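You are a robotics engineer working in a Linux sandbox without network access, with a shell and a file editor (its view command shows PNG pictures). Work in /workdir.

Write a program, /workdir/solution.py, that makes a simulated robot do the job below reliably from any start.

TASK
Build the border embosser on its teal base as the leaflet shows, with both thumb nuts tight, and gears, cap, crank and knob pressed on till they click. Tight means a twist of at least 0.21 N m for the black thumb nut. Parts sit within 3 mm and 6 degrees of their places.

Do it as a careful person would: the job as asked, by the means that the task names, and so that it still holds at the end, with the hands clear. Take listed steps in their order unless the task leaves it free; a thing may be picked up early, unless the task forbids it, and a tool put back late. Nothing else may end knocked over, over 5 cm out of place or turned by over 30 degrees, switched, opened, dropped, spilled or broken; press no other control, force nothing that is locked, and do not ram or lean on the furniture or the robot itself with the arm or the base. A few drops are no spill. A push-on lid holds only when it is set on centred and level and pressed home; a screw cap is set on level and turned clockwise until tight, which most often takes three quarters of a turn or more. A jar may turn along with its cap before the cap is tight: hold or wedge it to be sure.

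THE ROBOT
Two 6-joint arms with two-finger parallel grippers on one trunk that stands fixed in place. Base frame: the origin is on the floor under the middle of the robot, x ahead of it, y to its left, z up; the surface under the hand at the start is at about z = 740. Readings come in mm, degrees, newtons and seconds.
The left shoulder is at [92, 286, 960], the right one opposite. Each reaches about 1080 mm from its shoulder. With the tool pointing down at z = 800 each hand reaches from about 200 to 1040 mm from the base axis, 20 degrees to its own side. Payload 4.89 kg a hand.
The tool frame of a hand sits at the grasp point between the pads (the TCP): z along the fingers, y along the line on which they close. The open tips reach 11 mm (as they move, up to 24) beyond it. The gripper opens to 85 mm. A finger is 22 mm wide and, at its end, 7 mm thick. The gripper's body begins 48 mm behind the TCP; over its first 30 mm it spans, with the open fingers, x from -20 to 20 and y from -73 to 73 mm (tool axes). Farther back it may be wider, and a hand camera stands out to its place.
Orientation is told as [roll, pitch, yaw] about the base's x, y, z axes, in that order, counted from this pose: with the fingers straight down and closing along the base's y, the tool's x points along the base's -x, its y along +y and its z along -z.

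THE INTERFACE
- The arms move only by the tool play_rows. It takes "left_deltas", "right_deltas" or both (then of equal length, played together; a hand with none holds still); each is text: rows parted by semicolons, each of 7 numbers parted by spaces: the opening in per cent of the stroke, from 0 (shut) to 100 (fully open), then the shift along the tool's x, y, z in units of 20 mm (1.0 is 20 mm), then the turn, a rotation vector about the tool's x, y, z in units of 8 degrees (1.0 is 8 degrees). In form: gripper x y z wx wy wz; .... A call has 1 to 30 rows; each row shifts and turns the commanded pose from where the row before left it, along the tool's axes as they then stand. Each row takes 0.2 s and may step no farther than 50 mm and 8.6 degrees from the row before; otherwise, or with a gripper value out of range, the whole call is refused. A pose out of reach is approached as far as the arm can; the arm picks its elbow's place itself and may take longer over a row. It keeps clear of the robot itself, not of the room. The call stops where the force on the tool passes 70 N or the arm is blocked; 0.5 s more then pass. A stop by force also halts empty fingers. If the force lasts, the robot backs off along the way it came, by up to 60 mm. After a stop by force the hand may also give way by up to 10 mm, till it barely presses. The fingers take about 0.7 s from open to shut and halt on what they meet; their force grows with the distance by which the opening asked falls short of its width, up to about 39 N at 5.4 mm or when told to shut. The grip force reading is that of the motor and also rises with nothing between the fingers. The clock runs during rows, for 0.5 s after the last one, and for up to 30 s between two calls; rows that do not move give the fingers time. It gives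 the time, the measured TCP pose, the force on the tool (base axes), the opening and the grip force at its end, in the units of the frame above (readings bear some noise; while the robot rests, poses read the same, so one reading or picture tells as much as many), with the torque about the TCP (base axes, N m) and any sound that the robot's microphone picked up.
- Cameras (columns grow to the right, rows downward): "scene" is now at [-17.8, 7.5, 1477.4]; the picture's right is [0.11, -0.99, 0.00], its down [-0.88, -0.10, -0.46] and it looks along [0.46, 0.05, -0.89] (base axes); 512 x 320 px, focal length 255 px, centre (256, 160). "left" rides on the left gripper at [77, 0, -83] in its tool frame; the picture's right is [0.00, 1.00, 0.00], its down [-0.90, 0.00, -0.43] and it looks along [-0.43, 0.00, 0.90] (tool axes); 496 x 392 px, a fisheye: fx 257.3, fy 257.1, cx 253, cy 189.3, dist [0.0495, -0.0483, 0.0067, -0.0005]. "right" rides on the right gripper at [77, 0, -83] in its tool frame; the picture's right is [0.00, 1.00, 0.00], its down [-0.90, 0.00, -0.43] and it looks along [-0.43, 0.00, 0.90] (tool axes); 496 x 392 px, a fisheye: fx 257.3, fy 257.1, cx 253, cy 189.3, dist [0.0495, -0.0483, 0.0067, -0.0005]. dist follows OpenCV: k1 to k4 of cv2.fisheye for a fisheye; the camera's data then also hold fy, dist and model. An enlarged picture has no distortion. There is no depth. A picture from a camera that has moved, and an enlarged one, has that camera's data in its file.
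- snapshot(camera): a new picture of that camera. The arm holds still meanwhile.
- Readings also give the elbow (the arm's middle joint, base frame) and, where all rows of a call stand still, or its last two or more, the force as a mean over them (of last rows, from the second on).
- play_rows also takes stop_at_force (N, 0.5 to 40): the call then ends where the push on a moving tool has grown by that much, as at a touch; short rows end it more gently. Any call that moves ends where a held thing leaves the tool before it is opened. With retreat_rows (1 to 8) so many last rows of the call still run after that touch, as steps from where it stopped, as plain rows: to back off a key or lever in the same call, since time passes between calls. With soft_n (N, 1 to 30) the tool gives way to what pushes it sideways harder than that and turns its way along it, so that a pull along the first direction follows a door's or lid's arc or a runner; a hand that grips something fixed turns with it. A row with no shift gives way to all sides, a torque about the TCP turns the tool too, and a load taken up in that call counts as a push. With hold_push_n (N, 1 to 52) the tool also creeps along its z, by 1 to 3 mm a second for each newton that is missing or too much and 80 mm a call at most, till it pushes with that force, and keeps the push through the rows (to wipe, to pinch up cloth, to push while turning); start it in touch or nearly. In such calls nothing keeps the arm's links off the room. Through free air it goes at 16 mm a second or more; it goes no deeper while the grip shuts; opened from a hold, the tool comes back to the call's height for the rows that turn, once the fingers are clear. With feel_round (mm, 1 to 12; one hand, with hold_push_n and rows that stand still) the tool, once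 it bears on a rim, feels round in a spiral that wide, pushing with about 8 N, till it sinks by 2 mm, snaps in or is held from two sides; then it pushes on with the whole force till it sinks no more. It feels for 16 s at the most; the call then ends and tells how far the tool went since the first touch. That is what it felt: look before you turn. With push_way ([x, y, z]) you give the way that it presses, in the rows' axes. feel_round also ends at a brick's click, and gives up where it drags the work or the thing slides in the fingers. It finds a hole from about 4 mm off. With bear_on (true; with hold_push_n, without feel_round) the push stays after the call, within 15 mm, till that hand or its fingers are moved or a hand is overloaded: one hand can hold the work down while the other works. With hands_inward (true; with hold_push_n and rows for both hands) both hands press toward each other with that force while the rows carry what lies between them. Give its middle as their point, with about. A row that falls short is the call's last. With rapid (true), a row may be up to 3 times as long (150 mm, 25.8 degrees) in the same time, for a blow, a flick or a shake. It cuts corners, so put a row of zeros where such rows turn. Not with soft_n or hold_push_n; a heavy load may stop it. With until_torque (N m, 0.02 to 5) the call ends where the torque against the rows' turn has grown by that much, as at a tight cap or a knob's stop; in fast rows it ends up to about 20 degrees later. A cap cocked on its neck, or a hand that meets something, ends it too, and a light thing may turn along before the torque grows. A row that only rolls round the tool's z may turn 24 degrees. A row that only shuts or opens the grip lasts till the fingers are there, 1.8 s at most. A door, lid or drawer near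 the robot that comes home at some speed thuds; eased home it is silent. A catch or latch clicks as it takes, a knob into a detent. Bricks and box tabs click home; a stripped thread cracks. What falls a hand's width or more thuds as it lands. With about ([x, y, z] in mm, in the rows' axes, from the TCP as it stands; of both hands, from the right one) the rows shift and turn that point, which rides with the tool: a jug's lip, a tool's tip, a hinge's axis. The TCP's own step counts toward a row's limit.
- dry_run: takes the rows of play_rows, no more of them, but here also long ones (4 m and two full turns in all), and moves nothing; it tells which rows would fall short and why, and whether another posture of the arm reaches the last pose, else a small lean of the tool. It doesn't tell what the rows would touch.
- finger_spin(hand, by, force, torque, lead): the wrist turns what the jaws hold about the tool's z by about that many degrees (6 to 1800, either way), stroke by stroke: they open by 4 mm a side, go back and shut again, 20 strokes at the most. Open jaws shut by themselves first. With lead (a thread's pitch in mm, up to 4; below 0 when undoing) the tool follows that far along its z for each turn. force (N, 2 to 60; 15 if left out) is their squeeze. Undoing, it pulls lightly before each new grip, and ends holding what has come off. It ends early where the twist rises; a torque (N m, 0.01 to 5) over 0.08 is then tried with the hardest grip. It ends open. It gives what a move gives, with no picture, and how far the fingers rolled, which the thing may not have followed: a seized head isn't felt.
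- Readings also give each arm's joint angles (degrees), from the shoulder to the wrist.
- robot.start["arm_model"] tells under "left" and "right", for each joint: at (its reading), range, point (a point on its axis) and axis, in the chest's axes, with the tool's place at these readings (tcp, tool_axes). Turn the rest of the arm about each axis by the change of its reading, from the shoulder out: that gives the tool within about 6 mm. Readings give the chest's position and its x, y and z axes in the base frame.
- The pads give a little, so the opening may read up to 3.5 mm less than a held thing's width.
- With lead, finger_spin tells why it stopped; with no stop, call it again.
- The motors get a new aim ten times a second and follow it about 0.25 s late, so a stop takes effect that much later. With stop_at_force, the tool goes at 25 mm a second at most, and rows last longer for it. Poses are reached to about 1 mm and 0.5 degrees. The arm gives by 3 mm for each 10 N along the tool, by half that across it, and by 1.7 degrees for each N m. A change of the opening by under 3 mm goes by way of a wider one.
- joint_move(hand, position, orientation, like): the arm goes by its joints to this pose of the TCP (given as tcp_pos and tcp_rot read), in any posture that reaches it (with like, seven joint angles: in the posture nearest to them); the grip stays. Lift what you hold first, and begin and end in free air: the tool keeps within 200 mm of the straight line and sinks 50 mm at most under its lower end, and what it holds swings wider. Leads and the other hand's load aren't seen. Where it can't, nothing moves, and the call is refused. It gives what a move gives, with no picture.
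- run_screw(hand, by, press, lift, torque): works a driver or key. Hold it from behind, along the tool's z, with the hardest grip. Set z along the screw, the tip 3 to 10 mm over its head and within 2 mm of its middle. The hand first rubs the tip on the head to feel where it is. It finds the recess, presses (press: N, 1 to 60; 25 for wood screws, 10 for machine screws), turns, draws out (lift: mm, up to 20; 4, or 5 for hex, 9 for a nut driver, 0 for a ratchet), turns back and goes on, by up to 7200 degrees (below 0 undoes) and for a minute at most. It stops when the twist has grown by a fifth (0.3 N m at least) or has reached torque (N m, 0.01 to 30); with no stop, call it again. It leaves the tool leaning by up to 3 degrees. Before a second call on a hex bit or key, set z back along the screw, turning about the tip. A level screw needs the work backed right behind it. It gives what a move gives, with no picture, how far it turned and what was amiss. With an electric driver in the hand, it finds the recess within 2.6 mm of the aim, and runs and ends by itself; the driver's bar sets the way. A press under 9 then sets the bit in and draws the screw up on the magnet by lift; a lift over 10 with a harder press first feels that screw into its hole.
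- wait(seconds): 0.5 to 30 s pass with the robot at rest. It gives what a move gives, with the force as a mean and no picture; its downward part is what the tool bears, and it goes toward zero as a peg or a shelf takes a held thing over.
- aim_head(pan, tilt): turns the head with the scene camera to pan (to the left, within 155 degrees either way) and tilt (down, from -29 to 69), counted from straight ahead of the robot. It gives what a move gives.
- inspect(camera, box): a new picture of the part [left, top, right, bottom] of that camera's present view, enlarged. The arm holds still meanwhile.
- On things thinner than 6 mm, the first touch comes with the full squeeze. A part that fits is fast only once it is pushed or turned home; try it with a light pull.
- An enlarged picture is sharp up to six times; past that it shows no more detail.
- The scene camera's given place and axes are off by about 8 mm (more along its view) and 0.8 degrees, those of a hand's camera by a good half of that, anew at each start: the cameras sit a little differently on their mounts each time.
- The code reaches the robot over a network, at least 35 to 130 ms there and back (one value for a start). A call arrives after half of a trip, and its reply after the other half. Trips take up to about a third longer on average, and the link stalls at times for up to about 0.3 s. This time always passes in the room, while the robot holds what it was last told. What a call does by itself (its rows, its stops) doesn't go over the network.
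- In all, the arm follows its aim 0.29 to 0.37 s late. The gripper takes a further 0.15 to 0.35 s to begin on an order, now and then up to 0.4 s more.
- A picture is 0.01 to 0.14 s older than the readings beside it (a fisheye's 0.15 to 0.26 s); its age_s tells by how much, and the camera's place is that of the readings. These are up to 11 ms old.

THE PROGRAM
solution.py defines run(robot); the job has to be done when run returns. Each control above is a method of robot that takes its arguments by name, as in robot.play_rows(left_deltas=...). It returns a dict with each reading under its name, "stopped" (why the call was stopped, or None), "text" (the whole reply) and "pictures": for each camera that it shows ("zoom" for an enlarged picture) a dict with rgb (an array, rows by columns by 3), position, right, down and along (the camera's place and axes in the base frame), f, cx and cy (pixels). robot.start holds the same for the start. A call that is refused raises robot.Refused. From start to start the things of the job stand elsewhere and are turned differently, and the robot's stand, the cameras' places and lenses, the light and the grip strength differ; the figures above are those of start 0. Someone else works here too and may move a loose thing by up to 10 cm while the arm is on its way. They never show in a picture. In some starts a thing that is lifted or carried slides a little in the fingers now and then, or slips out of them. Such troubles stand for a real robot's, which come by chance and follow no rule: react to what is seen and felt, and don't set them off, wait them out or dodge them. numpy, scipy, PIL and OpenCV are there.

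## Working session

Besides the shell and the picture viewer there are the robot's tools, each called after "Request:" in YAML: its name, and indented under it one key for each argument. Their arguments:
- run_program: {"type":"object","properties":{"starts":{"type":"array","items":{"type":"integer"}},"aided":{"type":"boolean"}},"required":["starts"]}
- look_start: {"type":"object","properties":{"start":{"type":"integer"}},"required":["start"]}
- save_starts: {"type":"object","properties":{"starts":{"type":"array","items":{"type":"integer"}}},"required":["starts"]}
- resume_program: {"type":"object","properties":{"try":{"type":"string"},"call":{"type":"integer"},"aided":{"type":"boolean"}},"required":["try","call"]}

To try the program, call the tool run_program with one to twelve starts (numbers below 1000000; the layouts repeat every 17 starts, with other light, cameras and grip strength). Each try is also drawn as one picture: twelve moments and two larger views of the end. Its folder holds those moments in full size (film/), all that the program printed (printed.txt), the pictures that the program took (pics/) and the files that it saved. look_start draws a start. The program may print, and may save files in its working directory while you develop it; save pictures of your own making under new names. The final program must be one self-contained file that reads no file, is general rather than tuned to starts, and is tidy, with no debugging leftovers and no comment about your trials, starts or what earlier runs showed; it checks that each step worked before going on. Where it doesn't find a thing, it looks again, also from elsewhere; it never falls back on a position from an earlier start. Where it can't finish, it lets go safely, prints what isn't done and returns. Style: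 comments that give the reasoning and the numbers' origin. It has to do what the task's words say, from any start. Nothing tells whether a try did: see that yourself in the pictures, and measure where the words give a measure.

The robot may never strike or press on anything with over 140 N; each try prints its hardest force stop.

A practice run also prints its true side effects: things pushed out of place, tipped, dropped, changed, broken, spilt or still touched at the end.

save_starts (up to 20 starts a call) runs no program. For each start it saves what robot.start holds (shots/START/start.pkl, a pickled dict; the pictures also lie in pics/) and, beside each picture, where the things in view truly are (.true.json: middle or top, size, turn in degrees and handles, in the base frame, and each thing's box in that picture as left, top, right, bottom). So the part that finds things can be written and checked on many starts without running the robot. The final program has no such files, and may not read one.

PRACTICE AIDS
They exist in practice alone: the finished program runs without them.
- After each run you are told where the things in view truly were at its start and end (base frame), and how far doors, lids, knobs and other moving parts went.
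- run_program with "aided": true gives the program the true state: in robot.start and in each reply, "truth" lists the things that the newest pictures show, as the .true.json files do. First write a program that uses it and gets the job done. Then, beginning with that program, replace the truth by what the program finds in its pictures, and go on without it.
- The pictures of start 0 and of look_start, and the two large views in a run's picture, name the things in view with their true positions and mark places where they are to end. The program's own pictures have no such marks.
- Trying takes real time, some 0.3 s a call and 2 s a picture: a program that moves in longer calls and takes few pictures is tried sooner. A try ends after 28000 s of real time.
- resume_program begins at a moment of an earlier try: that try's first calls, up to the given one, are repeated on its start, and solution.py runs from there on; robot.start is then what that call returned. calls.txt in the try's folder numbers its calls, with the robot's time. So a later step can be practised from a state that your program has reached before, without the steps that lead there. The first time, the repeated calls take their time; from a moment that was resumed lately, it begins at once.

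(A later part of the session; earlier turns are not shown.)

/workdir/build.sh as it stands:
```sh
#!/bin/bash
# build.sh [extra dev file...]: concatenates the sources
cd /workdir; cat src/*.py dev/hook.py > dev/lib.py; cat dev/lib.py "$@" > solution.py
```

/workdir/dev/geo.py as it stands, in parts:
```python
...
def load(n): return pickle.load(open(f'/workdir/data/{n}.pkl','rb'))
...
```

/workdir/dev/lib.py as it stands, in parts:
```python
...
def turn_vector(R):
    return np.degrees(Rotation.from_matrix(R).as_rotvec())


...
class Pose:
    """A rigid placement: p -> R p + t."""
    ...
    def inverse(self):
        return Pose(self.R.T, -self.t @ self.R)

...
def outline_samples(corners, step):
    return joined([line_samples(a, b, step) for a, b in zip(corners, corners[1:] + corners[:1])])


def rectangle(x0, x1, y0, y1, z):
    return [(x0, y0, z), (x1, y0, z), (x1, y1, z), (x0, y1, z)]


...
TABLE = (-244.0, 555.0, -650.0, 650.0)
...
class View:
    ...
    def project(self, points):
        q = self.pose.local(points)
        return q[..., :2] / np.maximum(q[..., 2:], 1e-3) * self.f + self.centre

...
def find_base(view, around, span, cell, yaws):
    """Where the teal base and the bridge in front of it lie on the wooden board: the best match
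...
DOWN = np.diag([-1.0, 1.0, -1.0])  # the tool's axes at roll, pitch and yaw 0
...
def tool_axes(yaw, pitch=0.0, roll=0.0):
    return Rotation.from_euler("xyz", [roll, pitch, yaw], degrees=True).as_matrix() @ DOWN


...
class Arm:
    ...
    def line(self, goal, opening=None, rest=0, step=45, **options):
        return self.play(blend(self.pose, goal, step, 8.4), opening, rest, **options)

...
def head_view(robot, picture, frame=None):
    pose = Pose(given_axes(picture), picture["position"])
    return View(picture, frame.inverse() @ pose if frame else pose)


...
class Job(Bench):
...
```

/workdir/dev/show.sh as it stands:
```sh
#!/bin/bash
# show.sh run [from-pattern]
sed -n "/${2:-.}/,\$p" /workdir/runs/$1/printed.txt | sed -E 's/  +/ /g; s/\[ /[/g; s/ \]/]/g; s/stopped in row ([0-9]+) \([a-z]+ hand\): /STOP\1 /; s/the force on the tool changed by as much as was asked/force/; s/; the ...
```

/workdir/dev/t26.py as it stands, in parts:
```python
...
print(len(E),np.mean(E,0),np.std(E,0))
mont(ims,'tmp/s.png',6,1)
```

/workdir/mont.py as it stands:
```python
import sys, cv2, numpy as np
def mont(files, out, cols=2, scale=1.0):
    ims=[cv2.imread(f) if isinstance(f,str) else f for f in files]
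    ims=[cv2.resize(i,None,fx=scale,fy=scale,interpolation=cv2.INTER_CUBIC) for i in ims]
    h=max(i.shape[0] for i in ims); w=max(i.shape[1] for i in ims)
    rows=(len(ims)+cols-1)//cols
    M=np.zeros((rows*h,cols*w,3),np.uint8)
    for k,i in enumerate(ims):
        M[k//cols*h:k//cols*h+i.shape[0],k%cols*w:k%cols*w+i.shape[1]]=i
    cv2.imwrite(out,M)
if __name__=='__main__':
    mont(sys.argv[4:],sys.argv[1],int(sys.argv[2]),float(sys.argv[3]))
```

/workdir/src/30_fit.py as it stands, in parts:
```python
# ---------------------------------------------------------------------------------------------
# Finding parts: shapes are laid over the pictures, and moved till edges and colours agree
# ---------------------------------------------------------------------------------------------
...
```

View /workdir/runs/015_start35/film.png

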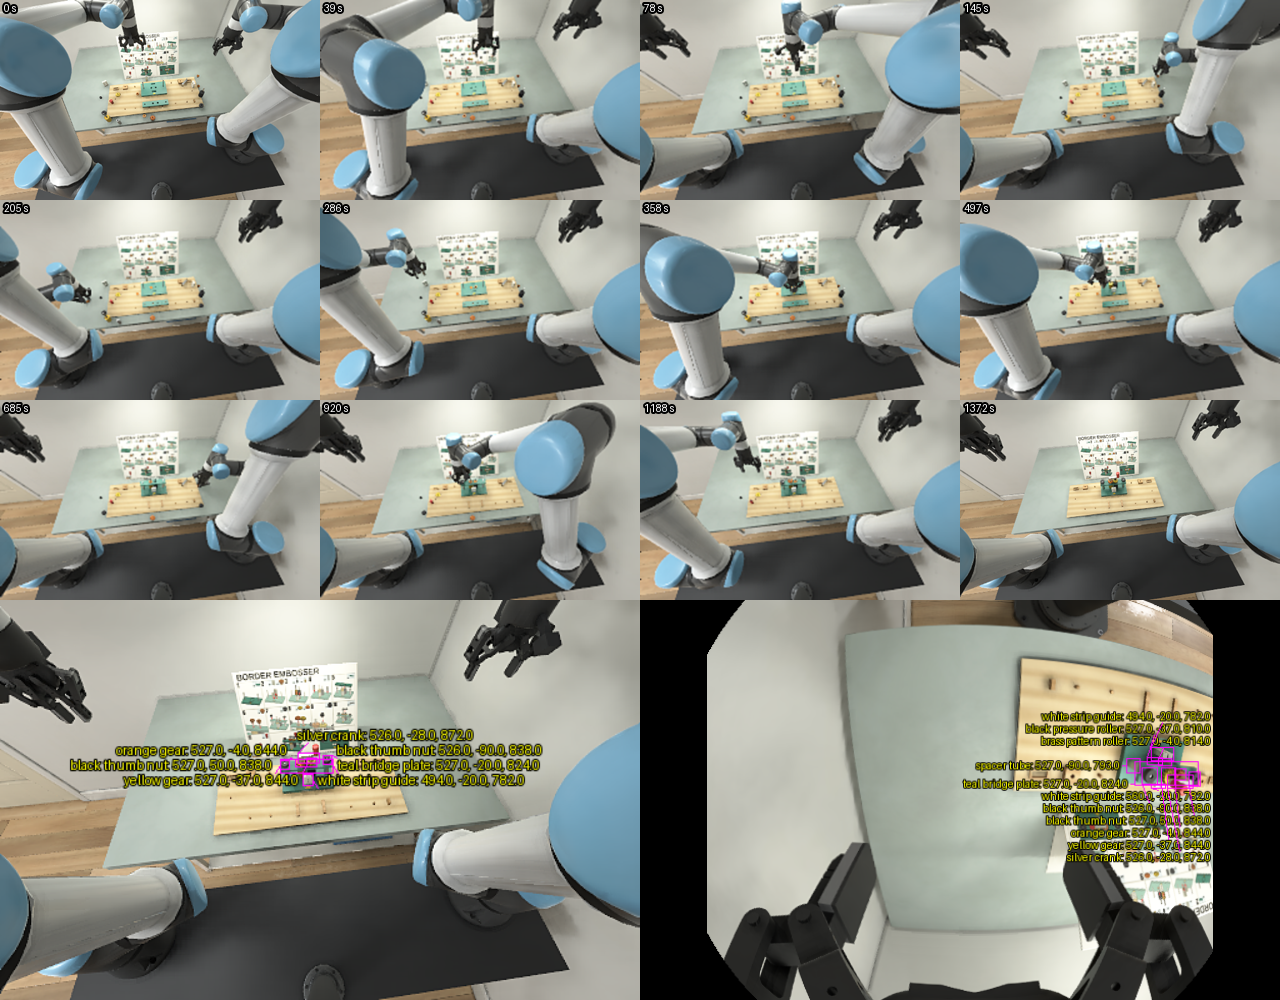

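```bash
cd /workdir && dev/show.sh 015_start39 . 200 | head -24; dev/show.sh 015_start35 'step 1 ' 200 | head -16; dev/show.sh 015_start45 'step 15 ' 200 | head -8
```

```text
 30 k0 calibrated left 7 0.16 [427.03 -19.81 739.56] [0.16 -0.03 0.01] [-3.39 -3.11 2.71 -0.12 0.11 0.05]
 93 k0 calibrated right 7 0.25 [426.73 -20.25 740.17] [0.03 0.05 0.01] [1.59 -0.51 -0.56 0.27 0.09 0.37]
 188 k1 survey [('black roller', 1), ('brass roller', 1), ('bridge', 1), ('bush', 4), ('cap', 2), ('crank', 1), ('guide', 2), ('knob', 1), ('orange gear', 1), ('spacer', 2), ('thumb nut', 2), ('yellow
 188 k1 === step 0 left bush in the base after call 64
 206 k2 examined bush [-233.87 160.93 7.46] 0 [('bush', array([0.19, 0.08, 0.03]), 0, 0.74, 0.62)]
 206 k2 plan left True 20.8 0 9.5 5 2.35
 209 k2 hover [-0.18 0.09 -0.] 0.97
 213 k3 gripped 20.8 0.0 31.5 [0.69 0.01 -9.62] [0.1 0.3 -0.3]
left bush in the base: the fingers missed the bush
 217 k3 look round [-233.64 161.8 113.04]
 231 k5 examined bush [-233.97 160.91 7.49] 0 [('bush', array([0.35, 0.29, -0.]), 0, 0.73, 0.61)]
 232 k5 plan left True 20.8 0 9.5 5 2.35
 234 k5 hover [-0.23 -0.4 0.02] 0.97
 238 k6 gripped 20.8 0.1 29.2 [-0.07 0.62 -8.5] [-0.3 -0.6 -0.1]
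left bush in the base: the fingers missed the bush
 241 k6 look round [-234.44 160.6 113.44]
left bush in the base: the right hand did not get there: None
 254 k7 look round [-206.49 202.48 249.63]
 271 k9 examined bush [-233.8 160.94 7.54] 0 [('bush', array([-0.04, 0.19, -0.07]), 0, 0.91, 0.83)]
 271 k9 plan left True 20.8 0 9.5 5 2.35
 276 k9 hover [-0.14 -0.22 0.] 0.98
 280 k10 gripped 20.8 0.1 28.9 [-0.53 -0.35 -6.24] [-1.5 -0.2 0.]
left bush in the base: the fingers missed the bush
 283 k10 look round [-233.94 160.3 109.74]
 231 k7 === step 1 right bush in the base after call 90
 240 k8 examined bush [-206.05 78.85 7.51] 0 [('bush', array([0.01, 0.24, -0.03]), 0, 0.92, 0.91)]
 240 k8 plan left True 20.8 0 9.5 5 2.48
 242 k8 hover [-0.16 0.13 -0.01] 0.98
 246 k9 gripped 20.8 20.9 31.5 [-0.13 -0.67 1.09] [-0.5 0.4 0.3]
 250 k9 in hand [0.17 0.49 0.08] 0.02 0.94 0.98 20.9
right bush in the base: the bush has slid too far in the fingers
 250 k10 aside [-50.04 459.98 2.] 0.0
 254 k10 in hand [0.6 0.4 0.58] 0.05 0.92 0.99 20.9
 258 k11 set down [0.72 -2.12 -0.89]
 261 k11 look round [-206.64 78.63 55.8]
 277 k13 examined bush [-49.32 457.83 8.61] 0 [('bush', array([-0.58, 1. , -1.14]), 0, 0.95, 0.91)]
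 277 k13 plan left True 20.8 0 9.5 5 2.45
 280 k13 hover [0.07 0.27 0.04] 0.95
 283 k14 gripped 20.8 20.5 32.2 [0.04 -0.05 0.44] [-0.2 0.5 -0.4]
 286 k14 in hand [-0.21 0.32 -0.19] -0.02 0.96 0.98 20.5
 1669 k124 === step 15 cap after call 607
 1679 k125 examined cap [-223.57 -37.14 6.01] 180 [('cap', array([0.12, 0.04, -0.04]), 180, 0.88, 0.99)]
 1680 k125 plan right False 15.8 120 -35.22 5 5.5
cap: the right hand did not get there: STOP5 the arm was blocked (arm near the robot's body) (rebased)
 1681 k125 look round [-289.34 0.39 96.57]
 1698 k127 examined cap [-223.48 -37.66 6.02] 180 [('cap', array([0.13, 0.25, 0.02]), 180, 0.86, 0.99)]
 1699 k127 plan right False 15.8 120 -35.22 5 5.5
cap: the right hand did not get there: STOP6 the arm was blocked (arm near the robot's body) (rebased)
```

```bash
cd /workdir && export OMP_NUM_THREADS=1 && cat > dev/t27.py <<'E'
from geo import *
ims=[]
for n in range(17):
    S=pickle.load(open(f'shots/{n}/start.pkl','rb')); pic=S['pictures']['scene']; v=head_view(None,pic)
    kit,m=find_base(v,np.array([600,0,767.]),560,5,range(-8,9,4))
    im=pic['rgb'][...,::-1].copy()
    for pts,col in ((outline_samples(rectangle(*TABLE,0),12)[0],(0,0,255)),):
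        for x,y in v.project(kit(pts)):
            if 0<=x<511 and 0<=y<319: im[int(y),int(x)]=col
    cv2.putText(im,f'{n} {kit.t[0]:.0f} {kit.t[1]:.0f}',(3,14),0,.5,(255,0,0)); ims.append(im[:256])
mont([ims[i] for i in (0,2,3,4,5,7,8,9,11,12,14,16)],'tmp/s.png',3,1)
E
python dev/t27.py
cat > dev/r3.py <<'E'

def run(robot):
    b = Job(robot); arm = b.arms[0]
    def dry(poses):
        rows, at = [], arm.pose
        for pose in poses:
            step = at.inverse() @ pose; rows.append([50, *step.t / 20, *turn_vector(step.R) / 8]); at = pose
        return robot.dry_run(left_deltas="; ".join(" ".join(f"{v:.4f}" for v in row) for row in rows))
    t0 = time.time()
    r = dry([Pose(DOWN, (300, 141, 900)), Pose(DOWN, (193, 141, 840)), Pose(DOWN, (193, 141, 770)), Pose(DOWN, (150, 141, 770))])
    print(time.time() - t0, {k: v for k, v in r.items() if k not in ('pictures', 'text') and not k.startswith(('left_', 'right_'))}, r['text'])
    r = dry([Pose(DOWN, (300, 141, 900))]); print(r['text'])
    robot.aim_head(pan=0, tilt=69); robot.snapshot(camera='scene')
    arm.line(Pose(tool_axes(180 - 20, 0), (420, 60, 1000)), rest=3); robot.snapshot(camera='left')
    arm.line(Pose(tool_axes(90, 0), (420, 60, 900)), rest=3)
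    arm.line(Pose(tool_axes(0, 25), (420, 60, 860)), rest=3); robot.snapshot(camera='left')
E
./build.sh dev/r3.py
```

```text
(no output)
```

Request:
run_program:
  starts: [4]

```text
start 4: the program ran to its end; ended at 13 s after 9 calls; force stops 0; side effects: none; picture: runs/016_start4/film.png
truly, at the start (base frame, mm): bronze bush middle [643.0, 314.0, 747.0], turned 129.0 degrees; bronze bush middle [811.0, -371.0, 747.0], turned -18.0 degrees; bronze bush middle [594.0, 338.0, 747.0], turned 61.0 degrees; bronze bush middle [657.0, -243.0, 758.0], turned 38.0 degrees; brass pattern roller middle [509.0, 241.0, 795.0], turned 113.0 degrees; black pressure roller middle [592.0, -240.0, 802.0], turned -30.0 degrees; white strip guide middle [836.0, 219.0, 764.0], turned 61.0 degrees; spacer tube middle [719.0, 316.0, 766.0], turned 151.0 degrees; white strip guide middle [716.0, -242.0, 775.0], turned 88.0 degrees; spacer tube middle [529.0, -141.0, 766.0], turned 0.0 degrees; teal bridge plate middle [597.0, -20.0, 764.0], turned -90.0 degrees; black thumb nut middle [507.0, -31.0, 749.0], turned 8.0 degrees; black thumb nut middle [797.0, -194.0, 760.0], turned -88.0 degrees; orange gear middle [836.0, -286.0, 748.0], turned 28.0 degrees; yellow gear middle [515.0, 310.0, 748.0], turned -147.0 degrees; black spindle cap middle [853.0, 259.0, 746.0], turned -29.0 degrees
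truly, at the end (base frame, mm): bronze bush middle [643.0, 314.0, 747.0], turned 129.0 degrees; bronze bush middle [811.0, -371.0, 747.0], turned -18.0 degrees; bronze bush middle [594.0, 338.0, 747.0], turned 61.0 degrees; bronze bush middle [657.0, -243.0, 758.0], turned 38.0 degrees; brass pattern roller middle [509.0, 241.0, 795.0], turned 113.0 degrees; black pressure roller middle [592.0, -240.0, 802.0], turned -30.0 degrees; white strip guide middle [836.0, 219.0, 764.0], turned 61.0 degrees; spacer tube middle [719.0, 316.0, 766.0], turned 151.0 degrees; white strip guide middle [716.0, -242.0, 775.0], turned 88.0 degrees; spacer tube middle [529.0, -141.0, 766.0], turned 0.0 degrees; teal bridge plate middle [597.0, -20.0, 764.0], turned -90.0 degrees; black thumb nut middle [507.0, -31.0, 749.0], turned 8.0 degrees; black thumb nut middle [797.0, -194.0, 760.0], turned -88.0 degrees; orange gear middle [836.0, -286.0, 748.0], turned 28.0 degrees; yellow gear middle [515.0, 310.0, 748.0], turned -147.0 degrees; silver crank middle [525.0, -302.0, 759.0], turned -45.0 degrees
0.27169203758239746 {'stopped': None, 'left hand would fall short': "row 4 (row 4: the arm would meet the robot's body; short by 26.0 mm and 0.0 degrees; no clear posture reaches the last pose from here)"} left hand would fall short: row 4 (row 4: the arm would meet the robot's body; short by 26.0 mm and 0.0 degrees; no clear posture reaches the last pose from here)
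every row is in reach
```

```bash
cd /workdir && ls && wc -l src/*.py && cat src/00_head.py src/10_shapes.py
```

```text
build.sh
data
dev
mont.py
pics
runs
shots
solution.py
src
start0
tmp
    93 src/00_head.py
   201 src/10_shapes.py
   101 src/15_kinds.py
   197 src/20_view.py
   378 src/30_fit.py
   284 src/40_arm.py
   204 src/50_moves.py
   214 src/60_grasps.py
    57 src/65_seats.py
   267 src/70_bench.py
   290 src/80_job.py
  2286 total
"""Builds the border embosser on its teal base, in the order of its leaflet.

All lengths are mm, all angles degrees. Unless told otherwise, places are in the kit's frame:
its origin lies on the table under the middle of the base's two round holes, x points along the
base's yellow arrow, z up. Each arm finds this frame with its own camera, so that the errors
of its readings and of its camera's mount drop out.
"""
import itertools
from collections import Counter
from functools import cache, cached_property

import cv2
import numpy as np
from scipy import ndimage
from scipy.optimize import least_squares
from scipy.spatial.transform import Rotation

X, Y, Z = np.eye(3)


class Trouble(Exception):
    """A step did not work out."""


class NotFound(Trouble):
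    """A part is nowhere to be seen."""


def unit(v):
    v = np.asarray(v, float)
    return v / np.maximum(np.linalg.norm(v, axis=-1, keepdims=True), 1e-9)


def turn(vector):
    """The rotation matrix of a rotation vector in degrees."""
    return cv2.Rodrigues(np.radians(np.asarray(vector, float)))[0]


def turn_vector(R):
    return np.degrees(Rotation.from_matrix(R).as_rotvec())


def angle_between(a, b):
    return np.degrees(np.arccos(np.clip(np.sum(unit(a) * unit(b), -1), -1, 1)))


def heading(v):
    return np.degrees(np.arctan2(v[1], v[0]))


def wrap(angle, period=360):
    return (angle + period / 2) % period - period / 2


class Pose:
    """A rigid placement: p -> R p + t."""

    def __init__(self, R=None, t=(0, 0, 0)):
        self.R = np.eye(3) if R is None else np.asarray(R, float)
        self.t = np.asarray(t, float)

    def __matmul__(self, other):
        return Pose(self.R @ other.R, self.R @ other.t + self.t)

    def __call__(self, points):
        return np.asarray(points, float) @ self.R.T + self.t

    def local(self, points):
        return (np.asarray(points, float) - self.t) @ self.R

    def inverse(self):
        return Pose(self.R.T, -self.t @ self.R)

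    def shifted(self, by):
        return Pose(self.R, self.t + by)

    def turned(self, vector, about):
        R = turn(vector)
        return Pose(R @ self.R, about + R @ (self.t - about))

    @property
    def axis(self):
        return self.R[:, 2]

    @property
    def tilt(self):
        return angle_between(self.axis, Z)

    @property
    def yaw(self):
        return heading(self.R[:, 0])


# ---------------------------------------------------------------------------------------------
# Shapes. The dimensions are those of the kit, measured in close views from several sides.
# ---------------------------------------------------------------------------------------------

def line_samples(a, b, step):
    """Points and tangents along a line; the ends are left out, for corners are blurred."""
    a, b = np.asarray(a, float), np.asarray(b, float)
    n = max(2, round(np.linalg.norm(b - a) / step))
    return a + (b - a) * ((np.arange(n) + 0.5) / n)[:, None], np.tile(unit(b - a), (n, 1))


def ring_samples(x, y, z, r, step):
    n = max(10, round(2 * np.pi * r / step))
    a = np.arange(n) * 2 * np.pi / n
    return (np.stack([x + r * np.cos(a), y + r * np.sin(a), z + 0 * a], 1),
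            np.stack([-np.sin(a), np.cos(a), 0 * a], 1))


def outline_samples(corners, step):
    return joined([line_samples(a, b, step) for a, b in zip(corners, corners[1:] + corners[:1])])


def rectangle(x0, x1, y0, y1, z):
    return [(x0, y0, z), (x1, y0, z), (x1, y1, z), (x0, y1, z)]


def joined(samples):
    return tuple(np.concatenate(part) for part in zip(*samples))


def cone(z0, z1, r0, r1=None, x=0.0, y=0.0, colour=None, outline=True):
    return dict(round=True, lo=(x, y, z0), hi=(x, y, z1), r0=r0, r1=r0 if r1 is None else r1,
                colour=colour, outline=outline)


def box(x0, x1, y0, y1, z0, z1, colour=None, outline=True):
    return dict(round=False, lo=(x0, y0, z0), hi=(x1, y1, z1), r0=0, r1=0,
                colour=colour, outline=outline)


class Shape:
    """A union of boxes and of cones along z, with the edges that a camera can see on it.

    rings: round creases, as z, radius and, if they are off the axis, x and y.
    bulge: a rounded rim, as z and radius of the ring that is its middle, and its own radius.
    """

    def __init__(self, solids, rings=(), colour=None, step=1.6, bulge=None):
        self.solids, self.step, self.bulge = solids, step, bulge
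        self.round = np.array([s["round"] for s in solids])
        lo, hi = (np.array([s[k] for s in solids], float) for k in ("lo", "hi"))
        self.mid, self.half = (lo + hi) / 2, (hi - lo) / 2
        self.r = np.array([(s["r0"] + s["r1"]) / 2 for s in solids])
        self.colours = [s["colour"] or colour for s in solids]
        edges, hull = [], []
        for ring in rings:
            z, r, x, y = (*ring, 0, 0)[:4]
            edges.append(ring_samples(x, y, z, r, step))
        for s in solids:
            (x0, y0, z0), (x1, y1, z1) = s["lo"], s["hi"]
            if s["round"]:
                hull += [ring_samples(x0, y0, z, r, r / 4)[0]
                         for z, r in ((z0, s["r0"]), (z1, s["r1"]))]
                continue
            faces = [rectangle(x0, x1, y0, y1, z) for z in (z0, z1)]
            hull += faces
            if s["outline"]:
                edges += [outline_samples(face, step) for face in faces]
                edges += [line_samples(a, b, step) for a, b in zip(*faces)]
        self.fixed_edges = joined(edges) if edges else (np.zeros((0, 3)), np.zeros((0, 3)))
        self.hull = np.concatenate(hull)
        self.centre = (self.hull.min(0) + self.hull.max(0)) / 2
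        self.reach = np.linalg.norm(self.hull - self.centre, axis=1).max()
        self.height = self.hull[:, 2].max()
        self.cell = 1 + self.reach / 14
        self.core = np.concatenate([self.mid + share * self.half * Z for share in (-0.6, 0, 0.6)])

    @cached_property
    def skin(self):
        """Points on the outside, close enough that no peg passes between them."""
        return np.concatenate([self.hull, self.fixed_edges[0][::3]] + [
            self.edges(self.centre + 300 * way)[0][::3] for way in (X, Y, X + Y, X - Y)])

    def distance(self, points):
        """How far each point lies outside the shape (negative inside)."""
        d = np.abs(points[:, None] - self.mid) - self.half
        radial = np.hypot(d[..., 0], d[..., 1]) - self.r
        d[..., 0] = np.where(self.round, radial, d[..., 0])
        d[..., 1] = np.where(self.round, -1e3, d[..., 1])
        outside = np.sqrt((np.maximum(d, 0) ** 2).sum(2))
        return (outside + np.minimum(d.max(2), 0)).min(1)

    def hits(self, eye, points, shrink=0.0):
        """For each solid, where the ray from eye through each point enters it, as a share of
        the way to that point; infinite where it misses."""
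        way = (points - eye)[:, None]
        way = np.where(np.abs(way) < 1e-9, 1e-9, way)
        start, half = eye - self.mid, self.half - shrink
        a, b = (-half - start) / way, (half - start) / way
        near, far = np.minimum(a, b), np.maximum(a, b)
        square = (way[..., :2] ** 2).sum(2)
        closest = -(way[..., :2] * start[:, :2]).sum(2) / square
        spread = closest ** 2 - ((start[:, :2] ** 2).sum(1) - (self.r - shrink) ** 2) / square
        root = np.sqrt(np.maximum(spread, 0))
        enter = np.maximum(np.where(self.round, closest - root, near[..., :2].max(2)), near[..., 2])
        leave = np.minimum(np.where(self.round, closest + root, far[..., :2].min(2)), far[..., 2])
        return np.where((enter < leave) & (leave > 0), enter, np.inf)

    def hides(self, eye, points, shrink=0.4):
        return self.hits(eye, points, shrink).min(1) < 1

    def edges(self, eye):
        """The creases and the outlines of round sides that are seen from eye."""
        found = [self.fixed_edges]
        for s in self.solids:
            if not (s["round"] and s["outline"]):
                continue
            (x, y, z0), z1, r0, r1 = s["lo"], s["hi"][2], s["r0"], s["r1"]
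            r_at_eye = r0 + (r1 - r0) * (eye[2] - z0) / (z1 - z0)
            cosine = r_at_eye / max(np.hypot(eye[0] - x, eye[1] - y), 1e-6)
            if abs(cosine) >= 1:
                continue
            for side in (1, -1):
                a = np.arctan2(eye[1] - y, eye[0] - x) + side * np.arccos(cosine)
                c, n = np.cos(a), np.sin(a)
                found.append(line_samples((x + r0 * c, y + r0 * n, z0),
                                          (x + r1 * c, y + r1 * n, z1), self.step))
        if self.bulge:
            z, r, rim = self.bulge
            ring, tangents = ring_samples(0, 0, z, r, self.step * r / (r + rim))
            out = np.cross(tangents, Z)
            # The outline runs where the rim's normal is square to the line of sight.
            across, up = ((eye - ring) * out).sum(1), eye[2] - z
            for side in (1, -1):
                a = np.arctan2(up, across) + side * np.arccos(rim / np.hypot(across, up).clip(rim))
                points = ring + rim * (np.cos(a)[:, None] * out + np.sin(a)[:, None] * Z)
                outer = (np.cos(a) > 0) & (np.sin(a) > -0.4)
                found.append((points[outer], tangents[outer]))
        points, tangents = joined(found)
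        seen = ~self.hides(eye, points)
        return points[seen], tangents[seen]


BOARD_TOP, BASE_TOP = 11.0, 27.0
BOARD = (-185.0, 75.0, -320.0, 320.0)
TABLE = (-244.0, 555.0, -650.0, 650.0)
BASE = (-60.0, 48.0, -90.0, 90.0)
BRIDGE_START_X = -130.0
SHAFT_Y, POST_Y, SLOT_X = 16.0, 70.0, 33.0
POST_TOP = 101.0

# The flat marks on the base's top by which the cameras are calibrated.
BASE_MARKS = joined(
    [outline_samples(rectangle(*BASE, BASE_TOP), 9),
     outline_samples([(-57, -12.1, BASE_TOP), (-57, 12.1, BASE_TOP), (-42.8, 0, BASE_TOP)], 4)]
    + [ring_samples(0, side * SHAFT_Y, BASE_TOP, 6.2, 2) for side in (1, -1)]
    + [outline_samples(rectangle(x - 6.37, x + 6.37, -15.37, 15.37, BASE_TOP), 4)
       for x in (SLOT_X, -SLOT_X)])


class Body:
    """A shape at a place."""

    def __init__(self, shape, pose=None):
        self.shape, self.pose = shape, pose or Pose()

    @property
    def centre(self):
        return self.pose(self.shape.centre)

    def hides(self, eye, points, shrink=0.4):
        return self.shape.hides(self.pose.local(eye), self.pose.local(points), shrink)


def fixtures():
    """The table, the board with its pegs and holders, and the base with its posts."""
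    on = BOARD_TOP
    bodies = [Body(Shape([box(*TABLE, -30, 0)], step=4)),
              Body(Shape([box(*BOARD, 0, on)], step=3)),
              Body(Shape([box(*BASE, on, BASE_TOP)], step=3))]
    small = [box(-151, -131, -271, -263.5, on, 31)]
    for side in (1, -1):
        small += [cone(BASE_TOP, POST_TOP, 4, y=side * POST_Y),
                  cone(on, 27, 3.4, x=35.2, y=side * 135.4),
                  cone(on, 18.5, 3.4, x=-141.2, y=side * 135.4),
                  cone(on, 18, 3.4, x=-141.2, y=side * 208.7 - 5.7),
                  cone(on, 19, 3, x=-53, y=side * 271.5),
                  box(19.2, 51.2, side * 203.3 - 16, side * 203.3 + 16, on, 27),
                  box(24.6, 45.8, side * 271.5 - 20, side * 271.5 + 20, on, 19),
                  box(-155, -105, side * 43.8 - 5, side * 43.8 + 5, on, 19)]
    for s in small:
        rings = [(z, s["r0"], *s["lo"][:2]) for z in (s["lo"][2], s["hi"][2])] if s["round"] else []
        bodies.append(Body(Shape([s], rings)))
    return bodies


# The leaflet leans back by 31 degrees; its stand fills the room behind it.
LEAFLET = Body(Shape([box(0, 160, -215, 215, 0, 311)], step=4), Pose(turn(31 * Y), (121, 0, 0)))
FIXTURES = fixtures() + [LEAFLET]
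```

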